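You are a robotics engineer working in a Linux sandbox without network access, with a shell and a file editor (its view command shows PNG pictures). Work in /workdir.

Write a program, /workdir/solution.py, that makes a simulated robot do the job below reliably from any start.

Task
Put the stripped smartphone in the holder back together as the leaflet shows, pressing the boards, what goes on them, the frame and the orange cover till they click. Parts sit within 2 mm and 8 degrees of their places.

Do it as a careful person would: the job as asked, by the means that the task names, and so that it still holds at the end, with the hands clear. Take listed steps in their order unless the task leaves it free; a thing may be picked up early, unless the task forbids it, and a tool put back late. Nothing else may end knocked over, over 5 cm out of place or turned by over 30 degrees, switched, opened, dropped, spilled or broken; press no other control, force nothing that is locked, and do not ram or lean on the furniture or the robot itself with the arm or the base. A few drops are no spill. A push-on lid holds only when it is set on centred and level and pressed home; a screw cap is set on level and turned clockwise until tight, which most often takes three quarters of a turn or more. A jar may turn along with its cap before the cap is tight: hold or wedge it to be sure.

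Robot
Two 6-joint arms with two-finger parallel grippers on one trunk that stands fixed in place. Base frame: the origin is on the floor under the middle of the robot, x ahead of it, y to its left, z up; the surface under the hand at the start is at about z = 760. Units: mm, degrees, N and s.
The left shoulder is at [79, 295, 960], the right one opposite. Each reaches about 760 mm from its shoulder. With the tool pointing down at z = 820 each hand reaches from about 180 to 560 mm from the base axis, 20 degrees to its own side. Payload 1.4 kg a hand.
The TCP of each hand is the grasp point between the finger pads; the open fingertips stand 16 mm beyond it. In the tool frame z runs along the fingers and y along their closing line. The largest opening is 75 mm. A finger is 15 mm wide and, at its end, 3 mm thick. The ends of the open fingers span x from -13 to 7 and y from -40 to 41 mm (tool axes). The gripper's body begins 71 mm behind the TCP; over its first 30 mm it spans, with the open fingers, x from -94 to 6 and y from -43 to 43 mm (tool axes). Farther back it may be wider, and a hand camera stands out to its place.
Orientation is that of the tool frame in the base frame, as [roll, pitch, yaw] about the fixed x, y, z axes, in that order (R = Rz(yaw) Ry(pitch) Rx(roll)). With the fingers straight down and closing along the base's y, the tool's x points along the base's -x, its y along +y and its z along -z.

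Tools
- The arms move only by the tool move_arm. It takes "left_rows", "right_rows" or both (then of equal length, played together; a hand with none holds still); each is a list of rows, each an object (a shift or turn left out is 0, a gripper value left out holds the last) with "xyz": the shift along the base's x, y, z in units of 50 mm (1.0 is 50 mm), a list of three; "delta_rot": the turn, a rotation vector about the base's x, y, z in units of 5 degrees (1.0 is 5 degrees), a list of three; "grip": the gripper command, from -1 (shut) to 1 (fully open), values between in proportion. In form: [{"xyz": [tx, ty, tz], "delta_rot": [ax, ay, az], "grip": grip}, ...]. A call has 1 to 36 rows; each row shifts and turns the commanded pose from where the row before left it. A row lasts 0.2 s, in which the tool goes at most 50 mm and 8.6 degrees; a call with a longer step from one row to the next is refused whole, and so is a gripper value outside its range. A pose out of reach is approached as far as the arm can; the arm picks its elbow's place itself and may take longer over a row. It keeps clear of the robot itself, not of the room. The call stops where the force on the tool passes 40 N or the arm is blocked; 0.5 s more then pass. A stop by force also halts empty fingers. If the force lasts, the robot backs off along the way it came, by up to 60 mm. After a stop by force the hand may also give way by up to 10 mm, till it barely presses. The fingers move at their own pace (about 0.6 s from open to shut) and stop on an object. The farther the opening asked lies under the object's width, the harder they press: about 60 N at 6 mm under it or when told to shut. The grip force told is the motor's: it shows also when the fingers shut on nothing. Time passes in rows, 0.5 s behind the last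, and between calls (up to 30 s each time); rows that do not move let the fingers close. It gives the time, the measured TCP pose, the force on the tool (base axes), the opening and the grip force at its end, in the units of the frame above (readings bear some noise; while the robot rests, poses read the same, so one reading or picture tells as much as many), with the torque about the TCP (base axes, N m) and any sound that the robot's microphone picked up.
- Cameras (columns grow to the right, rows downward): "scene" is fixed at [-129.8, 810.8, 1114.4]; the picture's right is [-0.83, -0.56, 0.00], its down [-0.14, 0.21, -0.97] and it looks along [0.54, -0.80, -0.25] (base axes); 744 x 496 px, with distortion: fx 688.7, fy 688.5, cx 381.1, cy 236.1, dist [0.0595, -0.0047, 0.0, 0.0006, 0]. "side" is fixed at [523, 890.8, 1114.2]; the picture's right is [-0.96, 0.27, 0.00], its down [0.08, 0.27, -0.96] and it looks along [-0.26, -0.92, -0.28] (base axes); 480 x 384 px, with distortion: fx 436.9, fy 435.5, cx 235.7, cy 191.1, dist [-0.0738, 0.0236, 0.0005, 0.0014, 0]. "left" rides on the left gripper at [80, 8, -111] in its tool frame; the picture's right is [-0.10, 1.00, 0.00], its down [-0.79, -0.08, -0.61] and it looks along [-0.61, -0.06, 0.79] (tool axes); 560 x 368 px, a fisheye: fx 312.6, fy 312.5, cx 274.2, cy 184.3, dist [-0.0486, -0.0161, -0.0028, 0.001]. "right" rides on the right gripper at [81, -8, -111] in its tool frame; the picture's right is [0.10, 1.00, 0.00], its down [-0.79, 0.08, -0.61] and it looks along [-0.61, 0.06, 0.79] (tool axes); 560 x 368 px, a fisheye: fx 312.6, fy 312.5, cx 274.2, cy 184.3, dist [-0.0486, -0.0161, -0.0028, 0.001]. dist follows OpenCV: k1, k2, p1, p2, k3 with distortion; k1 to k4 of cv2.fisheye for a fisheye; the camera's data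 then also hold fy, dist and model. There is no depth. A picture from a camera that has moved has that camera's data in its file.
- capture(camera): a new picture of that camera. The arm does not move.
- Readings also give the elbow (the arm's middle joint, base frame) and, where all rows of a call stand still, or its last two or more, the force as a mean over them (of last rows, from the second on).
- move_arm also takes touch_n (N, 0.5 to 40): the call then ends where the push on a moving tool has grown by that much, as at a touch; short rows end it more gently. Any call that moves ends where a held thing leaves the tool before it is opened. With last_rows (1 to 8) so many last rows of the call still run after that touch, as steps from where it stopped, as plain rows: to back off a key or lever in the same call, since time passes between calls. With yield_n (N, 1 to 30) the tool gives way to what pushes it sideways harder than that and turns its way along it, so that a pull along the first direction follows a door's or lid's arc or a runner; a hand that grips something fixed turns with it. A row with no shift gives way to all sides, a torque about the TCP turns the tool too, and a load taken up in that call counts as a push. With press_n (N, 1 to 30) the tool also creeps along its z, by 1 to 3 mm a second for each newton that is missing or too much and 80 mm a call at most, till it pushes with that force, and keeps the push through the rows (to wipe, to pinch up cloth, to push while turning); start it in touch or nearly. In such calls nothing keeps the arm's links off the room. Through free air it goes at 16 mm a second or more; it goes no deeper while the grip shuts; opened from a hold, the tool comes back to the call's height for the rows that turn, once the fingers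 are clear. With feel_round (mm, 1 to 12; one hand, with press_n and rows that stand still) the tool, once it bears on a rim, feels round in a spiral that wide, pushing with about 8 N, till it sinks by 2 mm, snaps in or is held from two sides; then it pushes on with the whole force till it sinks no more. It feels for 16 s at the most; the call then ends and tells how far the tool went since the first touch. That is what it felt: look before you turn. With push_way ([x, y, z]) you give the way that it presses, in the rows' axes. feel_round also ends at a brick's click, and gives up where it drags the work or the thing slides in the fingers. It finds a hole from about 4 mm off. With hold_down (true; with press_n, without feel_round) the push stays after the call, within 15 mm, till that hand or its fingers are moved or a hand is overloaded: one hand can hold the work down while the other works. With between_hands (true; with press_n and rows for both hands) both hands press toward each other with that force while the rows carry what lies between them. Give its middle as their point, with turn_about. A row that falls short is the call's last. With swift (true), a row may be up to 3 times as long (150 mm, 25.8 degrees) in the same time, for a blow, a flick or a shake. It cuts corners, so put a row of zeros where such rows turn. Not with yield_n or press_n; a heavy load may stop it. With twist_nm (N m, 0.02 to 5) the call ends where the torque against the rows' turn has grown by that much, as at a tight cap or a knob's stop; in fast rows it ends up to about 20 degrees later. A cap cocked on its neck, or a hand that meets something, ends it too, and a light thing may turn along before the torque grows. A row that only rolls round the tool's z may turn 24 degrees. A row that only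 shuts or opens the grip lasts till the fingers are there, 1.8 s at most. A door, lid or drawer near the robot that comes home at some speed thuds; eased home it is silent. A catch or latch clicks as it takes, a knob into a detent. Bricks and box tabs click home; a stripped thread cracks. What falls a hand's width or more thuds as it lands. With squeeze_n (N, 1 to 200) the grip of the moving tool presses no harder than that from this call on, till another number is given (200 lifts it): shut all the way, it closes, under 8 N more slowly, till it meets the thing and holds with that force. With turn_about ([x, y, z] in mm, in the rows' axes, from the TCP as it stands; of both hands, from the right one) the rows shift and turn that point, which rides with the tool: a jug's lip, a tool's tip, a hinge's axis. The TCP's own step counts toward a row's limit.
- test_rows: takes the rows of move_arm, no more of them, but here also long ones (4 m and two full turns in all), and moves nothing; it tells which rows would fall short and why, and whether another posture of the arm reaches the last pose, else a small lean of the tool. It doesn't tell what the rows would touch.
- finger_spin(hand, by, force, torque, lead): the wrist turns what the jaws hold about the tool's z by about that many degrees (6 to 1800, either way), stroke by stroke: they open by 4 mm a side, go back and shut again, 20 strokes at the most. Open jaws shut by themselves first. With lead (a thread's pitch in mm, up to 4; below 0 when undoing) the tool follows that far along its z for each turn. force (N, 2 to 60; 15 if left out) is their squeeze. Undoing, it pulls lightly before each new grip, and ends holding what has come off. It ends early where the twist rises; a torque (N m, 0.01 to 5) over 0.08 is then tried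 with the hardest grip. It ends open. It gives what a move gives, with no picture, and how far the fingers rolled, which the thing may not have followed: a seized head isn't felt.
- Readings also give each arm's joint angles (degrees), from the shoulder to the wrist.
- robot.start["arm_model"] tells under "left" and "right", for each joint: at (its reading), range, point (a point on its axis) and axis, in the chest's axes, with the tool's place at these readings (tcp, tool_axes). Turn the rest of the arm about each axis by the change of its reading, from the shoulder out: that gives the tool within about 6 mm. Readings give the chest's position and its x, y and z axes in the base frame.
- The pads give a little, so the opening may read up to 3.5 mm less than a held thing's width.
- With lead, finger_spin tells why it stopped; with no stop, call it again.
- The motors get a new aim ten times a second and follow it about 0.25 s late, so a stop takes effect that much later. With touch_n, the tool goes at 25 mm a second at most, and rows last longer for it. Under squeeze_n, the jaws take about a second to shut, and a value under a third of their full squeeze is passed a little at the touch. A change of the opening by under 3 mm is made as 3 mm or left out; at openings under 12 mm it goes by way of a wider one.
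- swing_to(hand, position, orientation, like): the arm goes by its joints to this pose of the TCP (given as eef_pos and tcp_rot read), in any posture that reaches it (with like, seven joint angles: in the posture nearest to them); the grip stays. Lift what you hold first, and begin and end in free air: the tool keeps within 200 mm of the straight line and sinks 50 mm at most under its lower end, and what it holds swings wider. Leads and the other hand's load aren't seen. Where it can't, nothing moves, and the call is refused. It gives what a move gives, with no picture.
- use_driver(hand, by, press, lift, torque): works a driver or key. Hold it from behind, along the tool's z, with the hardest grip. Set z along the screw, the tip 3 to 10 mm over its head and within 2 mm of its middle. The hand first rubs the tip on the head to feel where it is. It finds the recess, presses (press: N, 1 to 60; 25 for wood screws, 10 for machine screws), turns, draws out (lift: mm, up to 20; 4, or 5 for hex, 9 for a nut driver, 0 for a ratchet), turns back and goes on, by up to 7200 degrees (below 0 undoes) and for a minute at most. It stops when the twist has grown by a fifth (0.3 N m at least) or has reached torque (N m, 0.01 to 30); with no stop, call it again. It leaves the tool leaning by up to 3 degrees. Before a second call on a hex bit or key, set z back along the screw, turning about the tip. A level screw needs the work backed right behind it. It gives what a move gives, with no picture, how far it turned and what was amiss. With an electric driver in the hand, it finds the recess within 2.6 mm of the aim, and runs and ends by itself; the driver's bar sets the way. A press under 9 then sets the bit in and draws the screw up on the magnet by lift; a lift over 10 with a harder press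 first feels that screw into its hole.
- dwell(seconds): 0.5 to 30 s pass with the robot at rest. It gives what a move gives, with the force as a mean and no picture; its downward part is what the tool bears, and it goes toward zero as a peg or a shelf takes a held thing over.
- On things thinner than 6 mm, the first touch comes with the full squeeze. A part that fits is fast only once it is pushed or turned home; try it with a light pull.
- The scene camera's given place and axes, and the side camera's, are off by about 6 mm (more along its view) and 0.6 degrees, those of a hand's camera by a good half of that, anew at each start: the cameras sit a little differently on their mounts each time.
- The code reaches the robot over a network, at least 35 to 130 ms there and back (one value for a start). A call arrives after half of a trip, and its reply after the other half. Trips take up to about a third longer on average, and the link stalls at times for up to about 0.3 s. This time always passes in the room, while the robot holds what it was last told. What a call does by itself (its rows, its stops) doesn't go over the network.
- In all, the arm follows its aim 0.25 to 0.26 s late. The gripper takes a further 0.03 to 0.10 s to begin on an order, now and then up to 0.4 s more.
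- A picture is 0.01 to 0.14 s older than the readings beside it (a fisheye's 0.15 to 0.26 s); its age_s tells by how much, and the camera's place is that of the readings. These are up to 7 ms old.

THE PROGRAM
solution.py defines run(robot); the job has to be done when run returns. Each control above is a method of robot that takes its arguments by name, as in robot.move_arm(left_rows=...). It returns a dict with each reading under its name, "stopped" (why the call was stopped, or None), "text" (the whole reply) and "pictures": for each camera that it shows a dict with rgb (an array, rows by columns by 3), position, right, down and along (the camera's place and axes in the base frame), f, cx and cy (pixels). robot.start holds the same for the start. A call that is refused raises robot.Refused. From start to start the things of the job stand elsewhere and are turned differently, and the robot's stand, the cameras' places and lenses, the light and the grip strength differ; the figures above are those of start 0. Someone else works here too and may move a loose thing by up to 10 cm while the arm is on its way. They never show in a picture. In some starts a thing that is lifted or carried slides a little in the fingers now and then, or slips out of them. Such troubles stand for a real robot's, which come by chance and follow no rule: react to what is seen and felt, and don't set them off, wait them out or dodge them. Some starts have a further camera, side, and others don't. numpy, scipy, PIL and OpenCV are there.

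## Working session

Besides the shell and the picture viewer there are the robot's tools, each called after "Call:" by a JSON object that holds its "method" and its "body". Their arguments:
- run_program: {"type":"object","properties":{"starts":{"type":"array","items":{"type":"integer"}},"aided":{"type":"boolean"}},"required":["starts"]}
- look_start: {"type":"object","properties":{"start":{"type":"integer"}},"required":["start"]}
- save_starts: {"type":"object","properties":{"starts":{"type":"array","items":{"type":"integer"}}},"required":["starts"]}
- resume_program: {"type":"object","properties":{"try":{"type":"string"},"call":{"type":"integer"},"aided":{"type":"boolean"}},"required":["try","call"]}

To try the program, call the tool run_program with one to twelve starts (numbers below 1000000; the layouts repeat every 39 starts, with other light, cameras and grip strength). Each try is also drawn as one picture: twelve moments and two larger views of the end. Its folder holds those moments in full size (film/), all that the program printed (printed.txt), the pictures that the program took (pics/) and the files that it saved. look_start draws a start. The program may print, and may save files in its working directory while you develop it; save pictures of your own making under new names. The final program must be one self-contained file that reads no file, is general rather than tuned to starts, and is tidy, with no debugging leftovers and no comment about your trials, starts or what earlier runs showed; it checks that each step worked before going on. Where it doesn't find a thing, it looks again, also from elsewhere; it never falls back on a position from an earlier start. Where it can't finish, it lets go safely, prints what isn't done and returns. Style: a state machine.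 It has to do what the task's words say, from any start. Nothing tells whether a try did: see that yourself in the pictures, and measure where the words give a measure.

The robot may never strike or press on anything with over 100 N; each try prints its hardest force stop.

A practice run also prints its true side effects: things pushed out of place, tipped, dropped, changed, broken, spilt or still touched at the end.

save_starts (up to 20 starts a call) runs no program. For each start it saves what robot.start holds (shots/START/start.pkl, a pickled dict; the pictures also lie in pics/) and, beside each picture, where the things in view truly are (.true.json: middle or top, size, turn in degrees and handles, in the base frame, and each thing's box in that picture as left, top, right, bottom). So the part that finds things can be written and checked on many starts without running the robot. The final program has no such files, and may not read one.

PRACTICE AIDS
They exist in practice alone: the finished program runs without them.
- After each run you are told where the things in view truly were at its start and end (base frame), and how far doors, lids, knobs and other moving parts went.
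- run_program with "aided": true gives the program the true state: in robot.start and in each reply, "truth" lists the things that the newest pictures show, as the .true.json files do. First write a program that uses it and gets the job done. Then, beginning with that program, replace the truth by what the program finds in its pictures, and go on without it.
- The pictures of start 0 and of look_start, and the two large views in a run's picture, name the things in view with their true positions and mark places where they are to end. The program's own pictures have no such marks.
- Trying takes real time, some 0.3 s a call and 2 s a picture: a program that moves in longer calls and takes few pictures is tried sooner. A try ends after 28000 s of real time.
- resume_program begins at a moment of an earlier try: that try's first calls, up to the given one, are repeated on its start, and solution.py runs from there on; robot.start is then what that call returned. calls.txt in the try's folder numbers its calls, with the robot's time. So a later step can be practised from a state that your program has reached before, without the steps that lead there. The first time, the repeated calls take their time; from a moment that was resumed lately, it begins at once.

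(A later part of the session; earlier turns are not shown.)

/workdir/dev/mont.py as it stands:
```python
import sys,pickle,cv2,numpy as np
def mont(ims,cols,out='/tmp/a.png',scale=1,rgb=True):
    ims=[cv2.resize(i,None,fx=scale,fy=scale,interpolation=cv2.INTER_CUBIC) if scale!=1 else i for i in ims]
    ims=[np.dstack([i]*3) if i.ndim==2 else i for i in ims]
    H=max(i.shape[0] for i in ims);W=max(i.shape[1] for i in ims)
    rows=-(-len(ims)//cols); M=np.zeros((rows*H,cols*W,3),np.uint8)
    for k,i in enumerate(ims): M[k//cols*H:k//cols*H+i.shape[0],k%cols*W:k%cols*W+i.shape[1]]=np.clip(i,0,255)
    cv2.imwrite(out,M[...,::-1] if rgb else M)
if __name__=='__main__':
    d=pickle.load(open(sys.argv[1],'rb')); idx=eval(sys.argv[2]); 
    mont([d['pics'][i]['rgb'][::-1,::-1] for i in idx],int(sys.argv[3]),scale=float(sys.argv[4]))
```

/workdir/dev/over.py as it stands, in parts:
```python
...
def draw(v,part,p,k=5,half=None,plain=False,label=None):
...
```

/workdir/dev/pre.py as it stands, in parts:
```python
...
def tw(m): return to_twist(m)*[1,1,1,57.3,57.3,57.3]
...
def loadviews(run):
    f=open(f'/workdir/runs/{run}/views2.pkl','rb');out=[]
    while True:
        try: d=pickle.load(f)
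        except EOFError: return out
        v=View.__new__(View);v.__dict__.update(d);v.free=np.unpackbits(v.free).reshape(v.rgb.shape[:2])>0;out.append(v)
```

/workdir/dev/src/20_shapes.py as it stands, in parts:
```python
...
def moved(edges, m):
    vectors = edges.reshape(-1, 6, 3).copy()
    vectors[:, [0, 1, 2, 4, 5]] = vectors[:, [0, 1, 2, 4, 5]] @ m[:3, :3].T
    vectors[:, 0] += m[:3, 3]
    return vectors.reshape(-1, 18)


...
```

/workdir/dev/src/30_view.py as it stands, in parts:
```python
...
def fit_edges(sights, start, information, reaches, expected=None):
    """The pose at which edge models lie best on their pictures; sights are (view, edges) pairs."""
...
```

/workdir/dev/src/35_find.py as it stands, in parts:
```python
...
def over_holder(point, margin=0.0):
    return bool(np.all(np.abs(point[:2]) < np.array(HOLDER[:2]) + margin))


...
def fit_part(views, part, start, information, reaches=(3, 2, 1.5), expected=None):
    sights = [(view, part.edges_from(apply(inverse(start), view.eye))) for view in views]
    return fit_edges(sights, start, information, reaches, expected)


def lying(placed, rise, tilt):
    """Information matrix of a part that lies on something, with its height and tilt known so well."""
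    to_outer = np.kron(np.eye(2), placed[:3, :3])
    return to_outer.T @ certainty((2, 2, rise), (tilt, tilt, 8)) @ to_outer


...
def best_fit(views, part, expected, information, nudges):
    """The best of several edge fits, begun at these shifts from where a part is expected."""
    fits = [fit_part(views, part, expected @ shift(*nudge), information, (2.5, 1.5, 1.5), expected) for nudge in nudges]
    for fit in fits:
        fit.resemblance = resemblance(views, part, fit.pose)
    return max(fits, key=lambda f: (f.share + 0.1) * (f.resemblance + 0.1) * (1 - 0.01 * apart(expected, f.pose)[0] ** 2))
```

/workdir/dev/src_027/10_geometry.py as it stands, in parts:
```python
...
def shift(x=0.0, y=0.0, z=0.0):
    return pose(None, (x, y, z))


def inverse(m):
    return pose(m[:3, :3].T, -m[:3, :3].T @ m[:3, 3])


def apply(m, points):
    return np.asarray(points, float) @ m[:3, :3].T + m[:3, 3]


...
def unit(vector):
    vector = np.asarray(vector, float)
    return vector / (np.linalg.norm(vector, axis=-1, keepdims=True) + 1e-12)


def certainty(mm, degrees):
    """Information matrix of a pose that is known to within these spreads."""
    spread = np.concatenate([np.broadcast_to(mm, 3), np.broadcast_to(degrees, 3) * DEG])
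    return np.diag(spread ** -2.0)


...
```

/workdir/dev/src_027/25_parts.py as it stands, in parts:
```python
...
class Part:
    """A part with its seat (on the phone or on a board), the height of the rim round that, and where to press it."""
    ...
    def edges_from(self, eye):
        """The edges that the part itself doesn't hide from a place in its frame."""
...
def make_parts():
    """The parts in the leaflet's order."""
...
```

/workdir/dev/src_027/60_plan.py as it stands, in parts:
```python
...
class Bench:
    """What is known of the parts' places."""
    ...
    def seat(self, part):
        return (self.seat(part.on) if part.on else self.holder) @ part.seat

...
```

```bash
cd /workdir/dev; cat > t_phone.py <<'E'
from over import *
B=Bench();PT={p.name:p for p in B.parts};names=list(PT)
for run in sys.argv[1:]:
    out=[];last=None
    for v in loadviews(run):
        if not v.tag[1] or names.index(v.tag[1])<6 or names.index(v.tag[1])>13 or not over_holder(apply(v.hand,TIP),10): continue
        E=np.vstack([moved(p.edges_from(apply(inverse(B.seat(p)),v.eye)),B.seat(p)) for p in B.parts[:6]])
        f=fit_edges([(v,E)],np.eye(4),certainty((1.5,1.5,.05),(.05,.05,1)),(4,2.5,1.5,1.5))
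        t=tw(f.pose)
        if v.tag[1]!=last: out.append('\n'+v.tag[1][:4]+':');last=v.tag[1]
        out.append(f'{t[0]:.1f},{t[1]:.1f}'+('' if f.share>.4 else '?'))
    print(run,' '.join(out)[:1500])
E
python t_phone.py 027_start137 027_start131 027_start132
```

```text
027_start137 
sim : 0.1,-0.3 -0.0,-0.2 -0.1,-0.1 -0.3,-0.3 -0.3,-0.4 -0.2,-0.4 -0.2,-0.5 -0.4,-0.4 
shie: 0.1,-0.0 0.2,0.1 0.2,0.0 -0.3,0.3 -0.2,0.5 -0.1,0.2 -0.2,-0.1 -0.0,0.1 
wide: -0.2,-0.4 0.0,-0.3 0.0,-0.2 -0.4,-0.2 -0.3,-0.1 
main: 0.4,0.2 0.2,0.1 0.3,0.1 -0.1,-0.2 0.0,0.1 
loud: -0.2,0.2 -0.2,0.3 -0.1,0.5 -0.1,0.4 0.2,0.5 0.4,0.4 
batt: 0.1,0.1 0.3,0.2 0.1,0.2 0.3,-0.1 0.3,-0.3 0.1,-0.2 0.1,-0.5 
link: -0.3,-0.1 -1.3,0.5 -0.7,-0.0 
conn: -0.2,0.2 -0.4,0.3 0.1,-0.0
027_start131 
sim : 0.1,-0.2 0.1,-0.0 0.1,0.1 0.2,-0.3 0.1,-0.3 0.0,-0.4 -0.0,-0.2 0.1,-0.5 
shie: 0.1,-0.3 0.2,-0.3 0.1,-0.2 0.2,-0.3 0.2,0.0 -0.4,0.2 -0.3,0.2 -0.4,0.1 -0.2,0.2 -0.1,0.1 
wide: -0.4,0.1 -0.2,0.2 -0.3,0.2 -0.1,0.1 -0.2,0.1 
main: -0.1,-0.1 0.0,-0.1 0.0,0.0 -0.2,0.2 -0.3,-0.1 
loud: -0.1,0.3 -0.2,0.4 0.0,0.4 -0.1,0.3 -0.2,0.4 0.0,0.5 -0.1,-0.0 -0.1,0.1 
batt: 0.1,-0.0 0.1,-0.0 0.1,0.1 0.3,0.3 0.4,0.2 -0.1,0.1 -0.3,0.0 
link: -0.1,0.0? -0.5,0.1 -0.2,-0.1 -0.4,-0.3 -0.4,0.1 -0.2,0.0? -0.4,0.1 -0.4,-0.0 
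conn: 0.0,-0.0 0.0,-0.4 0.1,0.4
027_start132 
sim : -0.0,-0.0 0.0,0.2 0.0,0.2 0.0,0.1 0.1,0.2 -0.0,0.0 0.0,0.3 -0.0,0.1 
shie: 0.1,0.0 0.1,-0.0 0.1,-0.1 0.2,-0.5 0.2,-0.3 0.1,-0.5 0.2,-0.4 0.4,-0.2 
wide: 0.2,-0.3 -0.2,-0.5 -0.2,-0.3 -0.2,0.1 -0.2,-0.6 -0.3,-0.2 -0.0,-0.2 -0.1,-0.4 -0.1,-0.1 -0.4,-0.3 -0.2,0.0 -0.2,-0.3 0.0,-0.3 -0.3,0.2 -0.3,-0.3 -0.3,-0.5 -0.1,-0.1 -0.1,-0.5 -0.2,-0.5 -0.1,0.1 -0.2,-0.4 0.1,-0.3 0.3,-0.3 0.2,-0.1 -0.3,-0.0 -0.3,-0.1 -0.3,-0.1 -0.0,0.0 -0.0,0.0 -0.2,0.1 -0.1,0.3 -0.1,0.5 0.0,0.3 -0.0,-0.0 -0.0,-0.1 0.0,-0.3 -0.0,0.2 -0.0,-0.5 -0.1,-0.4 0.1,-0.2 0.0,-0.3 -0.0,0.0 0.1,0.1 0.1,0.1 0.1,0.1 0.3,0.1 0.2,-0.1 1.4,-0.7? -1.0,0.1? 0.6,-0.1? 0.0,-0.4 -0.2,-0.3 -1.8,0.3? 0.3,0.7? -0.2,0.1 0.7,-0.2 -0.2,-0.2 -0.1,-0.1 -0.1,-0.2 -0.1,-0.1 -0.2,0.1 -0.2,-0.2 0.0,0.0 0.2,0.0 0.2,0.0 0.1,0.1 0.2,0.0 0.0,0.0 -0.3,-0.1 -0.2,0.1 -0.1,-0.1 -0.2,-0.0 -0.3,-0.1 0.3,0.1 0.3,-0.9? -0.2,-1.4 -0.4,-1.4? -0.7,0.1 0.1,0.1 -0.2,1.0? 1.5,-0.1? -0.2,-0.3 0.0,-0.2 -0.1,0.1 -0.0,0.1 -0.2,0.1 -0.3,-0.1 -0.4,0.1 -0.5,0.1 -0.2,0.3 -0.0,0.1 -0.0,0.0 0.1,-0.0 0.2,0.0 0.2,0.0 0.1,-0.1 -0.0,-0.1 0.2,-0.2 0.1,-0.2 0.1,-0.3 -0.0,-0.4 0.8,-0.5? -0.2,-0.2? 0.1,-0.7? 0.2,-0.8? 0.5,-0.3? 1.6,-0.6? 0.9,-0.6? 0.9,-0.2? 1.1,0.7? 1.5,-0.8? 1.4,-0.4? 0.3,0.0? 1.1,-0.1? 
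main: 0.3,-0.6? 0.6,0.2? 0.1,0.4? 0.4,0.3? 0.7,0.4? 0.5,0.3? -0.2,-1.1? 0.1,-0.8? 0.4,-0.8? -0.3,0.0? 0.2,-1.3? -0.2,-0.1? 0.2,0.3? 0.2,0.3? -0.1,0.3? 0.9,0.8? 1.6,-2.2? 1.3,-0.2? 1.3,0.5? 2.3,1.6?
```

```bash
cd /workdir/dev; cat > t_z.py <<'E'
from over import *
B=Bench();PT={p.name:p for p in B.parts};names=list(PT)
run=sys.argv[1];V={v.n:v for v in loadviews(run)}
for pair in sys.argv[2:]:
    vs=[V[int(n)] for n in pair.split(',')];o=[]
    for p in B.parts[5:9]:
        f=best_fit(vs,p,B.seat(p),certainty(1.5,6),[(0,0,0),(0,0,1.5)]);t=tw(inverse(B.seat(p))@f.pose)
        o.append(f'{p.name[:4]} {t[:3].round(1)} {t[3:].round(0)} {f.share:.2f}')
    print(pair,' | '.join(o))
E
python - <<'E'
from over import *
for r in ('121','141','132'):
  V=loadviews('027_start'+r)
  print([(v.n,v.tag[1][:2]) for v in V if v.tag[1] in('shield can','wide camera') and v.opening>45][:12])
E
```

```text
[(382, 'sh'), (384, 'sh'), (439, 'wi'), (441, 'wi'), (450, 'wi'), (452, 'wi'), (464, 'wi'), (466, 'wi'), (481, 'wi'), (483, 'wi'), (495, 'wi'), (497, 'wi')]
[(758, 'sh'), (760, 'sh'), (807, 'wi'), (809, 'wi'), (819, 'wi'), (821, 'wi'), (837, 'wi'), (839, 'wi'), (848, 'wi'), (850, 'wi'), (862, 'wi'), (864, 'wi')]
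[(440, 'sh'), (442, 'sh'), (583, 'wi'), (586, 'wi'), (651, 'wi'), (653, 'wi'), (663, 'wi'), (665, 'wi'), (680, 'wi'), (682, 'wi'), (692, 'wi'), (694, 'wi')]
```

```bash
cd /workdir/dev; python t_z.py 027_start121 382,384 439,441 450,452 464,466 ; python t_z.py 027_start141 758,760 807,809 819,821;  python t_z.py 027_start132 440,442 583,586 651,653 663,665
```

```text
382,384 logi [ 0.1 -0.6  0.3] [-1. -0. -0.] 0.63 | sim  [ 0.3 -0.7  0.4] [-0.  0.  0.] 0.89 | shie [ 0.4 -1.1  1.5] [ 0. -1. -0.] 0.72 | wide [-0.4  0.3 -1.1] [1. 8. 1.] 0.47
439,441 logi [ 0.1 -0.5 -0. ] [ 0. -0. -0.] 0.64 | sim  [ 0.3 -0.8  1.7] [-0.  0.  2.] 0.98 | shie [-0.  -0.9  0.7] [-1.  1.  0.] 0.96 | wide [ 0.  -0.8  1.4] [-2.  1.  1.] 0.71
450,452 logi [ 0.2 -0.6 -0.1] [-1.  0. -0.] 0.57 | sim  [ 0.4 -0.8  1.6] [0. 0. 3.] 0.91 | shie [ 0.3 -0.6  0.3] [1. 0. 0.] 0.83 | wide [-0.3 -0.5  1.4] [ 1.  4. -2.] 0.63
464,466 logi [ 0.2 -0.4 -0.1] [ 0.  0. -0.] 0.60 | sim  [ 0.5 -0.6  1.5] [ 0. -0.  3.] 0.90 | shie [ 0.4 -0.5  0.1] [0. 0. 0.] 0.92 | wide [-0.1 -0.6  1.3] [-1.  4. -1.] 0.76
758,760 logi [ 0.1 -0.4  0.4] [-1. -0. -1.] 0.53 | sim  [ 0.1 -0.7  0.6] [ 0. -1. -0.] 0.83 | shie [ 0.5 -0.1  0.7] [ 0. -4. -1.] 0.68 | wide [ 0.3  0.6 -0.3] [ 0.  0. -5.] 0.42
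807,809 logi [-0.2 -0.3 -0.3] [ 1. -0.  0.] 0.57 | sim  [-0.4 -0.1  1.5] [ 1. -0.  1.] 0.89 | shie [-0.4 -1.   0.9] [-5.  2. -0.] 0.86 | wide [-0.5 -0.1  1.1] [ 3.  3. -1.] 0.73
819,821 logi [-0.1 -0.2  0.1] [-1.  0.  0.] 0.53 | sim  [-0.4  0.1  1.6] [ 0. -0.  1.] 0.86 | shie [ 0.  -0.2  0.3] [1. 0. 0.] 0.85 | wide [-0.3 -0.   1.3] [1. 1. 1.] 0.77
440,442 logi [ 0.3 -0.5 -0.3] [ 1. -0. -0.] 0.67 | sim  [ 0.3 -0.7  0.2] [ 0. -0.  1.] 0.90 | shie [ 0.9 -0.2  0.2] [ 8. -3.  2.] 0.76 | wide [-0.3  0.9  0.3] [ 7. -7.  1.] 0.50
583,586 logi [-0.1 -0.4  0.4] [-0. -1. -0.] 0.51 | sim  [-0.2 -0.7  0.6] [-1. -0.  1.] 0.90 | shie [-0.3 -0.5  0.5] [ 1.  1. -1.] 0.85 | wide [ 0.6 -0.7  1.6] [-1. -1. -3.] 0.54
651,653 logi [ 0.  -0.1  0.2] [-0. -0. -1.] 0.59 | sim  [ 0.5  0.1 -0.5] [  0. -13.  -1.] 0.39 | shie [ 0.  -0.2  0.6] [ 1.  0. -1.] 0.81 | wide [-0.2 -0.5  1.4] [-1.  4.  1.] 0.72
663,665 logi [ 0.1 -0.3  0.3] [-2.  0. -1.] 0.62 | sim  [ 0.2  0.  -0.3] [ -3. -10.  -1.] 0.42 | shie [ 0.4 -0.3  0.2] [-1. -1. -1.] 0.87 | wide [ 0.  -0.1  1.4] [3. 3. 0.] 0.75
```

```bash
cd /workdir/dev; cat > t_z2.py <<'E'
from over import *
import collections,glob
B=Bench();PT={p.name:p for p in B.parts};names=list(PT);R=collections.defaultdict(list);M=collections.defaultdict(list)
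for run in sorted(glob.glob('/workdir/runs/027*'))+sorted(glob.glob('/workdir/runs/02[3-5]*')):
    run=run.split('/')[-1]
    try: V=loadviews(run)
    except Exception: continue
    V=[v for v in V if v.tag[1]]
    n=0
    for a,b in zip(V,V[1:]):
        if b.n-a.n<=3 and min(a.opening,b.opening)>45 and a.held is None and b.held is None and hasattr(a,'part') and hasattr(b,'part') and np.allclose(a.part,b.part) and unit(a.eye-a.part[:3,3])@unit(b.eye-a.part[:3,3])<.9:
            if over_holder(a.part[:3,3]):
                i=names.index(a.tag[1])
                if i>13 or i<3: continue
                for p in B.parts[:i]:
                    f=best_fit([a,b],p,B.seat(p),certainty(1.5,6),[(0,0,0),(0,0,1.5)])
                    if f.share>.55: R[p.name].append(tw(inverse(B.seat(p))@f.pose))
            elif a.part[2,2]>.999:
                p=PT[a.tag[1]];f=best_fit([a,b],p,a.part,certainty(1.5,6),[(0,0,0),(0,0,1.5)])
                if f.share>.55: M[p.name].append(tw(inverse(a.part)@f.pose)[2])
for k in names:
    if R[k]: print(k,len(R[k]),np.median(R[k],0),np.percentile(np.array(R[k])[:,2],[10,25,75,90]),'on mat z',np.round(M[k],1)[:12])
E
time python t_z2.py
```

```text
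headphone module 101 [ 0.32  0.1   0.17  0.35 -2.15 -0.  ] [-0.06  0.07  0.27  0.43] on mat z []
selfie camera 115 [ 0.32  0.22  0.39  0.63 -0.89 -0.03] [-0.04  0.11  0.49  0.59] on mat z []
earpiece 100 [ 0.28 -0.01  0.29 -1.66  0.65 -0.58] [-0.23  0.02  0.73  1.09] on mat z []
vibration motor 71 [ 0.21  0.26  0.43 -2.18 -1.19 -0.  ] [-0.26  0.1   0.59  0.69] on mat z [ 0.4 -0.1  1.6  1.1  0.9  0.4  1.3  1.1  1.5  1.   1.5  1.1]
charging board 107 [-0.1  -0.23 -0.16 -0.15  0.4   0.16] [-1.81 -0.65  0.15  0.77] on mat z []
logic board 60 [ 0.17 -0.26 -0.02 -0.08 -0.03 -0.47] [-0.24 -0.12  0.11  0.27] on mat z []
sim reader 71 [ 0.26 -0.32  0.52  0.11 -0.5  -0.06] [0.32 0.41 1.59 1.7 ] on mat z [ 1.2  1.   0.4 -0.4  1.3  1.   1.3  0.6]
shield can 93 [ 0.13 -0.32  0.43  0.27  0.36  0.07] [-0.02  0.21  0.59  0.75] on mat z [0.9 0.4]
wide camera 12 [-0.05 -0.31  1.22 -0.72  1.57 -0.46] [0.31 1.04 1.32 1.58] on mat z [1.9 1.9 1.3 1.3 1.3 1.4 1.4 1.2 2.  1.9]
main camera 9 [-0.11 -0.56  0.18 -0.5   0.21 -0.34] [-0.2   0.15  0.23  0.36] on mat z [0.5 0.7]
loudspeaker 11 [-0.44  0.02  0.56 -0.12  0.65  0.93] [-0.59 -0.29  0.66  0.76] on mat z []
battery 13 [-0.18 -0.11  0.17 -0.01  0.16 -0.1 ] [-2.12  0.09  0.4   0.74] on mat z []
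link strip 3 [-0.16 -0.92  0.05  0.11 -1.14  0.09] [-0.41 -0.24  0.19  0.27] on mat z [ 0.1 -1.   0.4  0.4]
real	1m40.263s
user	1m12.945s
sys	0m22.282s
```

```bash
cd /workdir/dev; cat > t_dim.py <<'E'
from over import *
import collections,glob
B=Bench();PT={p.name:p for p in B.parts};G=collections.defaultdict(list)
for run in sorted(glob.glob('/workdir/runs/027*')):
    V=[v for v in loadviews(run.split('/')[-1]) if v.tag[1]];seen=collections.Counter()
    for v in V:
        if hasattr(v,'part') and v.held is None and v.part[2,2]>.9999 and (abs(v.part[2,3])<.1 or abs(v.part[2,3]-STAND_Z)<.1) and PT[v.tag[1]].small and seen[v.tag[1]]<2 and v.share>.6:
            G[v.tag[1]].append(v);seen[v.tag[1]]+=1
for name,VS in G.items():
    p=PT[name];print(name,len(VS))
    for k,sh in enumerate(p.shapes):
        row=[]
        for dz in (-.8,-.4,0,.4,.8,1.2,1.6):
            shapes=[replace(s,z=(s.z[0]+dz*(not s.solid),s.z[1]+dz)) if (i==k if k else True) else s for i,s in enumerate(p.shapes)]
            q=Part(name,shapes,(0,0,0),1,1)
            row.append(np.mean([max(fit_part([v],q,v.part@shift(*(-a*dz*(inverse(v.part)[:3,:3]@unit(v.eye-v.part[:3,3])*[1,1,0])/unit(v.eye-v.part[:3,3])[2])),lying(v.part,.03,.05),(2,1.5,1.2)).matched for a in (0,-.7)) for v in VS[:14]]))
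        print('  ','all' if k==0 else k,np.round(row,1))
E
time python t_dim.py
```

```text
headphone module 20
   all [45.  45.1 45.7 45.  43.6 42.6 42.9]
   1 [41.8 45.3 45.7 45.7 42.8 40.9 40.8]
   2 [41.4 45.5 45.7 45.5 42.7 40.7 40.6]
   3 [41.5 44.9 45.7 45.1 42.3 40.7 40.2]
selfie camera 16
   all [40.3 43.8 44.1 43.1 39.3 38.7 38.2]
   1 [37.1 42.4 44.1 44.5 41.2 36.3 33.3]
earpiece 20
   all [39.7 41.6 42.  40.5 38.3 37.4 37.3]
   1 [36.8 42.6 42.  40.9 39.3 37.9 37.7]
vibration motor 15
   all [46.  47.4 47.2 46.9 45.5 44.7 44.7]
   1 [43.7 46.9 47.2 46.4 42.2 37.2 35.5]
sim reader 20
   all [58.1 63.6 64.7 64.1 60.  57.7 58.2]
   1 [58.6 63.3 64.7 65.  61.5 57.5 57.2]
   2 [62.4 64.2 64.7 64.6 62.9 62.2 62.1]
shield can 18
   all [42.  42.4 42.4 40.3 38.8 38.7 38.4]
wide camera 22
   all [46.3 47.1 50.6 53.2 54.3 52.3 47.7]
   1 [43.8 50.2 50.6 49.7 46.6 43.3 39.9]
   2 [46.7 49.5 50.6 50.9 49.3 48.1 46.3]
main camera 12
   all [59.6 60.6 60.7 59.6 57.7 57.3 56.4]
   1 [56.3 59.1 60.7 60.3 54.9 51.2 49.9]
loudspeaker 10
   all [72.3 78.3 78.2 76.4 70.3 68.5 68.1]
   1 [68.7 76.5 78.2 76.1 68.4 62.7 60.9]
real	0m44.211s
user	0m32.930s
sys	0m6.634s
```

```bash
cd /workdir/dev; f(){ ./lg 027_start$1 "$2" $3 | grep -v "== PLAN\|found" | cut -c1-125; echo; }; f 129 "== PLAN vibr" 11; f 135 "== PLAN earp" 14; f 135 "== PLAN sim" 34; f 137 "== PLAN link" 18; ./lg 027_start141 "== INSERT head" 200 | grep "check\|level" | head -6
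```

```text
 hold ('right', 1, 0, 3) -1.2 (0, 0) False
== PICK vibration motor t 255.3
 spot [] []
== EXAMINE vibration motor t 265.4
 examined 0.95 0.0 [-137.2 18.1 0. -0. -0. -10.05]
 hold ('right', 1, 0, 3) -1.2 (0, 0) False
== PICK vibration motor t 274.2
 spot [] []
== EXAMINE vibration motor t 280.9

 hold ('left', 0, 90, -2) -1.0 (0, 0) False
== PICK earpiece t 358.5
 spot 0.75 [-0.44 0.88 0. 0. 0. -1.34]
 near share 0.55 like 0.39 [-0.02 0.22 0. 0. -0. 0.03]
 near share 0.53 like 0.42 [-0.06 -0. 0. 0. -0. 2.49]
 at grasp 3 [-0.25 -0.59 0.02 -0.46 -0.07 2.6 ] [53.58 49.75 81.63 53.39 105.64 -65.19]
 held share 0.47 like 0.51 [0. 0.05 1.81 0.06 0.04 -0.21]
 shut -1.15 out 1.27 3.0
 near share 0.17 like 0.09 [0.32 1.01 0. -0. 0. 3.51]
 at grasp 3 [0.52 -0.22 0.05 -0.91 0.05 3.66] [53.33 50.36 80.43 54.24 105.64 -62.77]
 missed -9.55 55.6 None
== RECOVER earpiece t 387.6
== EXAMINE earpiece t 389.4

 hold ('left', 1, 0, 4) -0.2 (0, 0) False
== PICK sim reader t 1010.8
 spot 1.0 [0.66 0. 0. 0. 0. -1.34]
 near share 0.26 like 0.07 [1.2 1. 0. -0. 0. -2.31]
 (bench share 0.44 146.5 call 611 )
 near share 0.19 like 0.12 [-0.34 -1.67 -0. 0. 0. 5.75]
 at grasp 3 [-0.37 2.62 0.76 3.27 -0.3 4.23] [48.28 34.8 107.91 6.51 118.57 37.45]
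 missed -12.3 54.4 None
== RECOVER sim reader t 1027.6
== EXAMINE sim reader t 1029.4
 examined 0.76 0.0 [-147.89 4.43 7.55 -89.99 1.28 -1.27]
 hold ('left', 0, -90, -9) 12.4 (0, 0) [-168.4 -19.07 7.55 -52.39 -90.74 90.74]
== PICK sim reader t 1038.7
 spot 0.46 [0.11 -0. -0.87 -0. -2.68 0. ]
 near share 0.35 like 0.30 [-0.17 -0. -0.06 0. 1.97 0. ]
 near share 0.39 like 0.32 [0.03 -0. -0.06 0. 1.05 -0. ]
 at grasp 9 [-0.06 -1.09 -0.23 0.14 -0.03 -0.92] [46.45 58.02 62.09 57.94 92.17 -52.79]
 held share 0.23 like 0.39 [-0.08 -1.33 -0. 0.99 0.06 -0.05]
 shut -1.1 out 0.17 2.1
== LAY_DOWN sim reader t 1070.1
 opened 9.9
== EXAMINE sim reader t 1090.7
 examined 0.32 0.0 [-169.31 -19.67 7.56 -80.07 48.84 -48.84]
 hold ('left', 0, 90, 9) 12.4 (0, 0) [-150.93 18.4 7.55 -87.76 23.51 -23.51]
== PICK sim reader t 1100.5
 spot 0.67 [-0.46 0. -0.18 -0. -4.02 0. ]
 near share 0.64 like 0.48 [-0.3 -0. -0.48 0. 1.69 -0. ]
 near share 0.68 like 0.35 [0.17 -0. 0.52 -0. -0.97 -0. ]
 at grasp 3 [-0.31 -0.31 0.28 0.01 -0.08 0.79] [41.05 57.35 63.54 57.2 91.85 64.59]
 held share 0.88 like 0.44 [-0. -0.46 0.01 -0.68 -0.41 -0.14]

 hold ('left', 0, 90, -2) 1.9 (0, 0) False
== PICK link strip t 917.6
 spot 0.46 [0.47 0.34 0. 0. 0. -0.5 ]
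 near share 0.85 like 0.16 [-0.15 -0.94 -0. -0. 0. 0.23]
 near share 0.83 like 0.16 [0.11 -0.4 -0. -0. 0. 0.07]
 at grasp 3 [-0.73 0.76 -0.54 -0.12 0.16 0.25] [57.84 42.44 96.1 46.05 105.12 -81.52]
 missed -7.0 42.5 None
== RECOVER link strip t 943.0
== EXAMINE link strip t 944.9
 examined 0.57 0.0 [-180.83 -24.74 -2.13 -4.06 -4.31 129.05]
 hold ('left', 0, 90, -2) 3.4 (0, 0) False
== PICK link strip t 954.7
 spot 0.68 [0.22 -0.18 0.01 -0.01 -0.04 -0.49]
 near share 0.91 like 0.20 [0.09 -0.17 0.01 0.39 0.11 -0.01]
 near share 0.83 like 0.16 [0.31 -0.42 0.03 -0.7 0.64 0.03]
 at grasp 6 [-1.15 0.63 0.26 0.82 -0.73 0.35] [35.87 43.15 93.67 47.58 80.6 75.62]

 level [-0.38 0.44 -0.91 -1.46 -0.09 0.21]
 check share 0.43 like 0.61 [-1.22 0.56 2.36 -0.1 1.68 0.8 ]
 check share 0.52 like 0.60 [1.14 0.18 1.73 2.45 11.94 1.38]
 check share 0.45 like 0.72 [-1.5 -1.76 0.02 -2.52 18.87 -3.94]
 check share 0.53 like 0.63 [0.09 0.27 1.79 -0.53 13.11 -0.99]
 check share 0.41 like 0.63 [1.77 -1.99 0.23 -3.17 3.98 -1.47]
```

```bash
cd /workdir/dev; python - <<'E'
from over import *
PT={p.name:p for p in make_parts()}
ims=[]
V=[v for v in loadviews('027_start141') if v.tag[1]=='headphone module' and hasattr(v,'part')]
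ims+=[draw(v,PT[v.tag[1]],v.part,4,32) for v in V[3:17]]
V=[v for v in loadviews('027_start135') if v.tag[1]=='sim reader']
p=[v.part for v in V if hasattr(v,'part')][0]
ims+=[draw(v,PT[v.tag[1]],p,2,64,True) for v in V[:3]]
V=[v for v in loadviews('027_start135') if v.tag[1]=='earpiece']
p=[v.part for v in V if hasattr(v,'part')][0]
ims+=[draw(v,PT[v.tag[1]],p,3.2,40,True) for v in V[:8]]
V=[v for v in loadviews('027_start129') if v.tag[1]=='vibration motor']
p=[v.part for v in V if hasattr(v,'part')][0]
ims+=[draw(v,PT[v.tag[1]],p,3.2,40,True) for v in V[:3]]
mont(ims,7)
E
```

```text
(no output)
```

View /tmp/a.png

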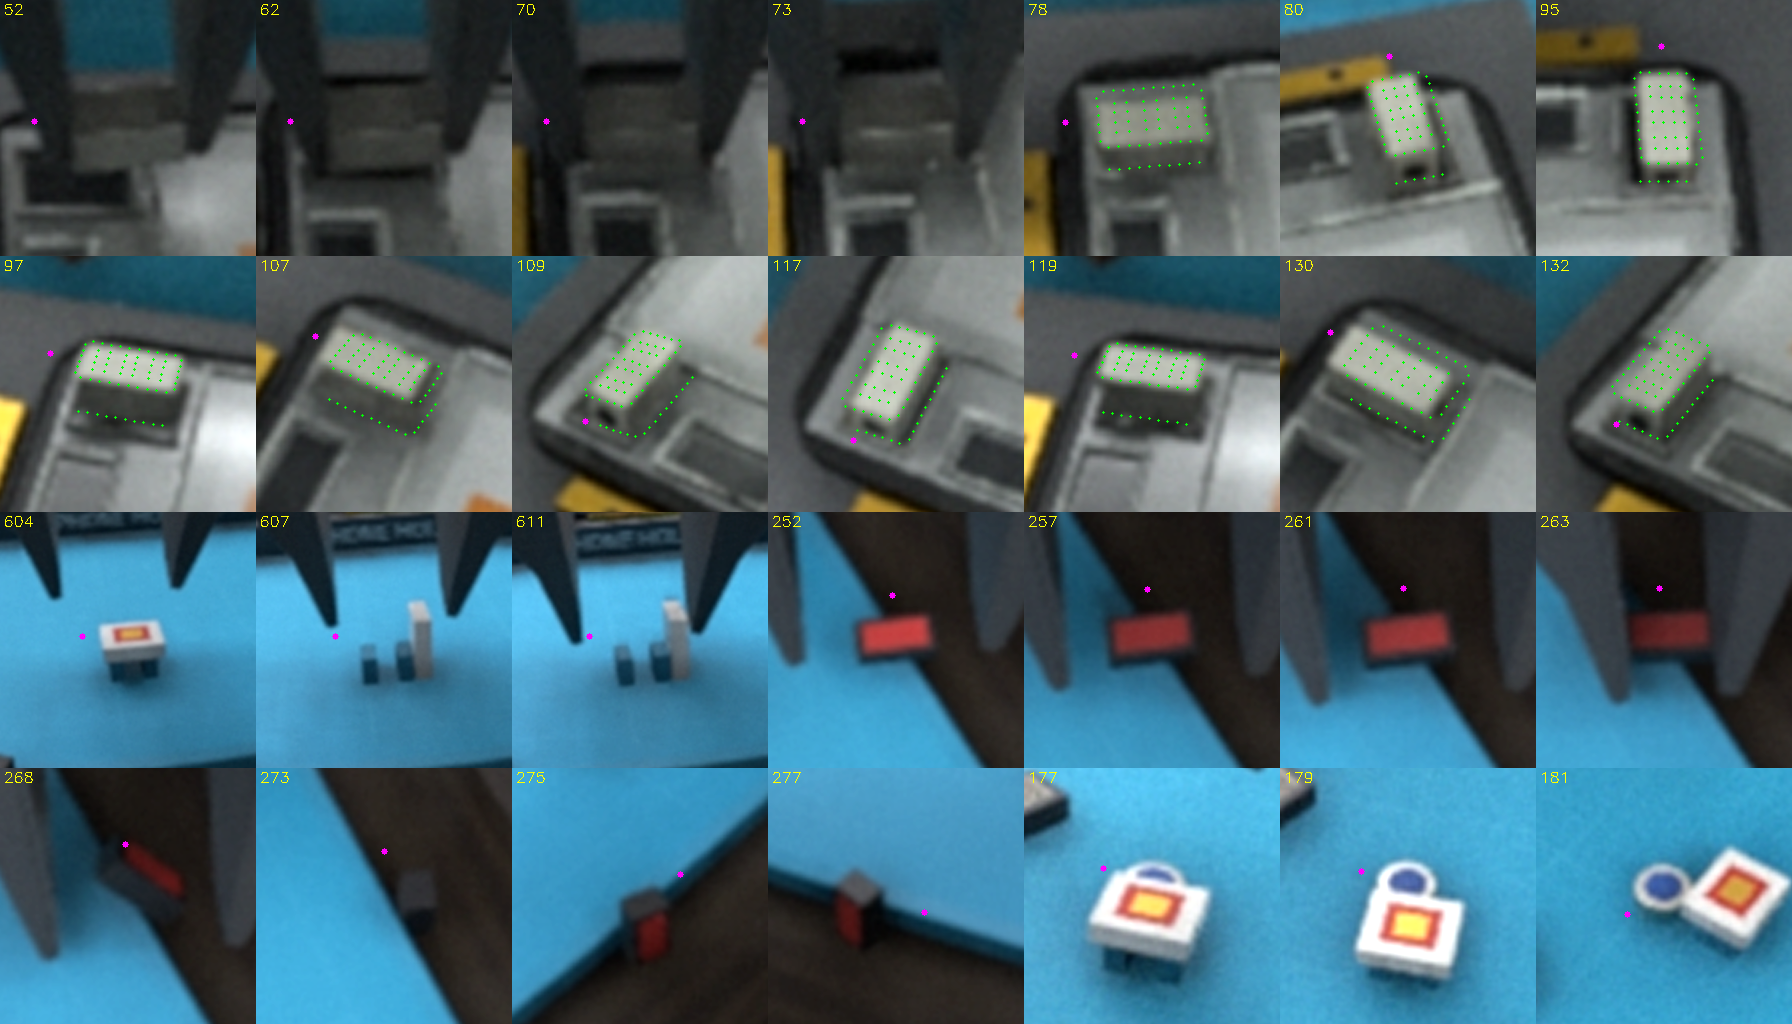

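```bash
cd /workdir/dev; grep -h "^END" ../runs/027*/log.txt | cut -c1-40 | tr '\n' ';'; echo; f(){ ./lg 027_start$1 "$2" $3 | grep -v "== PLAN\|== SURVEY" | grep -v "found" | cut -c1-135; echo; }; f 131 "== EXAMINE self" 30 | head -6; f 132 "== EXAMINE vibr" 30 | head -4;  f 135 "== EXAMINE vibr" 30 | head -4; ./lg 027_start155 "== EXAMINE earp" 70 | grep "examined\|hold\|not here" | cut -c1-130; ./lg 027_start143 "== EXAMINE main" 120 | grep "examined\|hold\|not here\|found main" | cut -c1-130 | head; ./lg 027_start141 "== EXAMINE vibr" 60 | grep "examined\|hold\|not here\|found vib\|spot" | cut -c1-130 | head -5; python - <<'E'
from over import *
PT={p.name:p for p in make_parts()}
ims=[]
def add(run,name,at,idx,k=4,h=32):
    V=[v for v in loadviews('027_start'+run) if v.tag[1]==name]
    for i in idx:
        v=V[i];ims.append(draw(v,PT[name],shift(*at) if at else v.part,k,h,at is not None,f'{run}:{v.n}'))
add('131','selfie camera',(-194,167,-3),range(3));add('132','vibration motor',(-193,-178,-4),range(3));add('135','vibration motor',(83,-231,-4),range(3))
V=[v for v in loadviews('027_start155') if v.tag[1]=='earpiece' and hasattr(v,'part')]
ims+=[draw(v,PT['earpiece'],v.part,4,32) for v in V[:19]]
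mont(ims,7)
E
```

```text
END t 1923.2 cpu 172.09 setbacks {'louds;END t 2042.2 cpu 186.66 setbacks {'wide ;END t 1937.2 cpu 196.26 setbacks {'vibra;END t 1935.4 cpu 345.51 setbacks {'sim r;END t 2009.9 cpu 264.95 setbacks {'selfi;END t 1926.8 cpu 275.84 setbacks {'vibra;END t 1922.3 cpu 368.21 setbacks {'selfi;END t 1666.9 cpu 196.09 setbacks {'link ;END t 1921.9 cpu 214.74 setbacks {'headp;END t 1772.3 cpu 320.19 setbacks {'main ;END t 2001.5 cpu 176.62 setbacks {'headp;END t 1950.2 cpu 326.72 setbacks {'earpi;
== EXAMINE selfie camera t 118.4
 not here [-194. 166.94 0.03] None
== EXAMINE selfie camera t 170.3
 not here [100.67 271.97 -3.5 ] None

== EXAMINE vibration motor t 238.2
 not here [-193.51 -179.15 -1.08] None
== EXAMINE vibration motor t 291.6
 not here [-180.49 296.33 4.92] None
== EXAMINE vibration motor t 564.9
 not here [-181.15 296.13 4.92] None
== EXAMINE vibration motor t 611.3
 not here [83.31 -231.15 -1.08] None
 not here [-208.56 -145.72 -2.52] None
 examined 0.47 -6.0 [-208.23 -145.45 -1.03 -151.14 -97.78 0. ]
 hold ('right', 1, 180, -18) 34.6 (0, 0) [-170. -20. 4.95 180.01 -0. -0. ]
 examined 0.63 0.0 [-169.85 -21.57 4.96 180.01 -0.24 -0. ]
 hold ('right', 0, 90, -14) 25.2 (0, 0) [-171.24 -17.86 3.48 87.76 23.51 23.51]
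 examined 0.65 0.0 [-171.91 -14.63 3.47 87.76 23.51 23.51]
 hold ('right', 0, 90, -9) 17.1 (0, 0) [-167.53 -20. 3.48 69.29 -69.29 -69.29]
 examined 0.52 0.0 [-168.82 -23.15 3.47 70.28 -67.71 -67.71]
 hold ('left', 0, 90, -9) 17.1 (0, 0) [-167.53 -20. 3.48 69.29 -69.29 -69.29]
 examined 0.25 -6.0 [-60.84 335.62 -0.04 17.18 118.43 118.42]
 hold ('left', 0, -90, 9) 11.4 (0, 0) [-151.69 -97.08 5.95 87.76 23.51 23.51]
 not here [-151.99 -99.65 5.95] None
 found main camera 0.03 0.0 [-153.01 -95.51 5.95 86.64 28.74 28.74]
 not here [-150.99 -98.21 5.95] (np.float64(0.2126363171985877), array([-166.81, -180.72, 5.95, 86.64, 28.74, 28.74]))
 found main camera 0.30 0.0 [-167.11 -181.94 5.95 85.29 33.94 33.94]
 examined 0.08 0.0 [-166.84 -180.7 5.96 85.97 31.41 31.42]
 hold ('right', 0, -90, 6) -7.3 (0, 0) [-150. -100. 0. 0. -0. 150.01]
 examined 0.69 0.0 [-144.99 -94.32 0.03 -0. 0. 60.7 ]
 hold ('left', 1, 0, 0) -6.4 (0, 0) False
 not here [-154.36 158.03 2.55] None
 found vibration motor 0.41 0.0 [46.22 136.16 0. 0. 0. 13.4 ]
 examined 0.91 0.0 [45.06 136.07 0.02 0. -0. -10.05]
 hold ('left', 1, 0, 2) -0.7 (0, 0) False
 spot [] []
```

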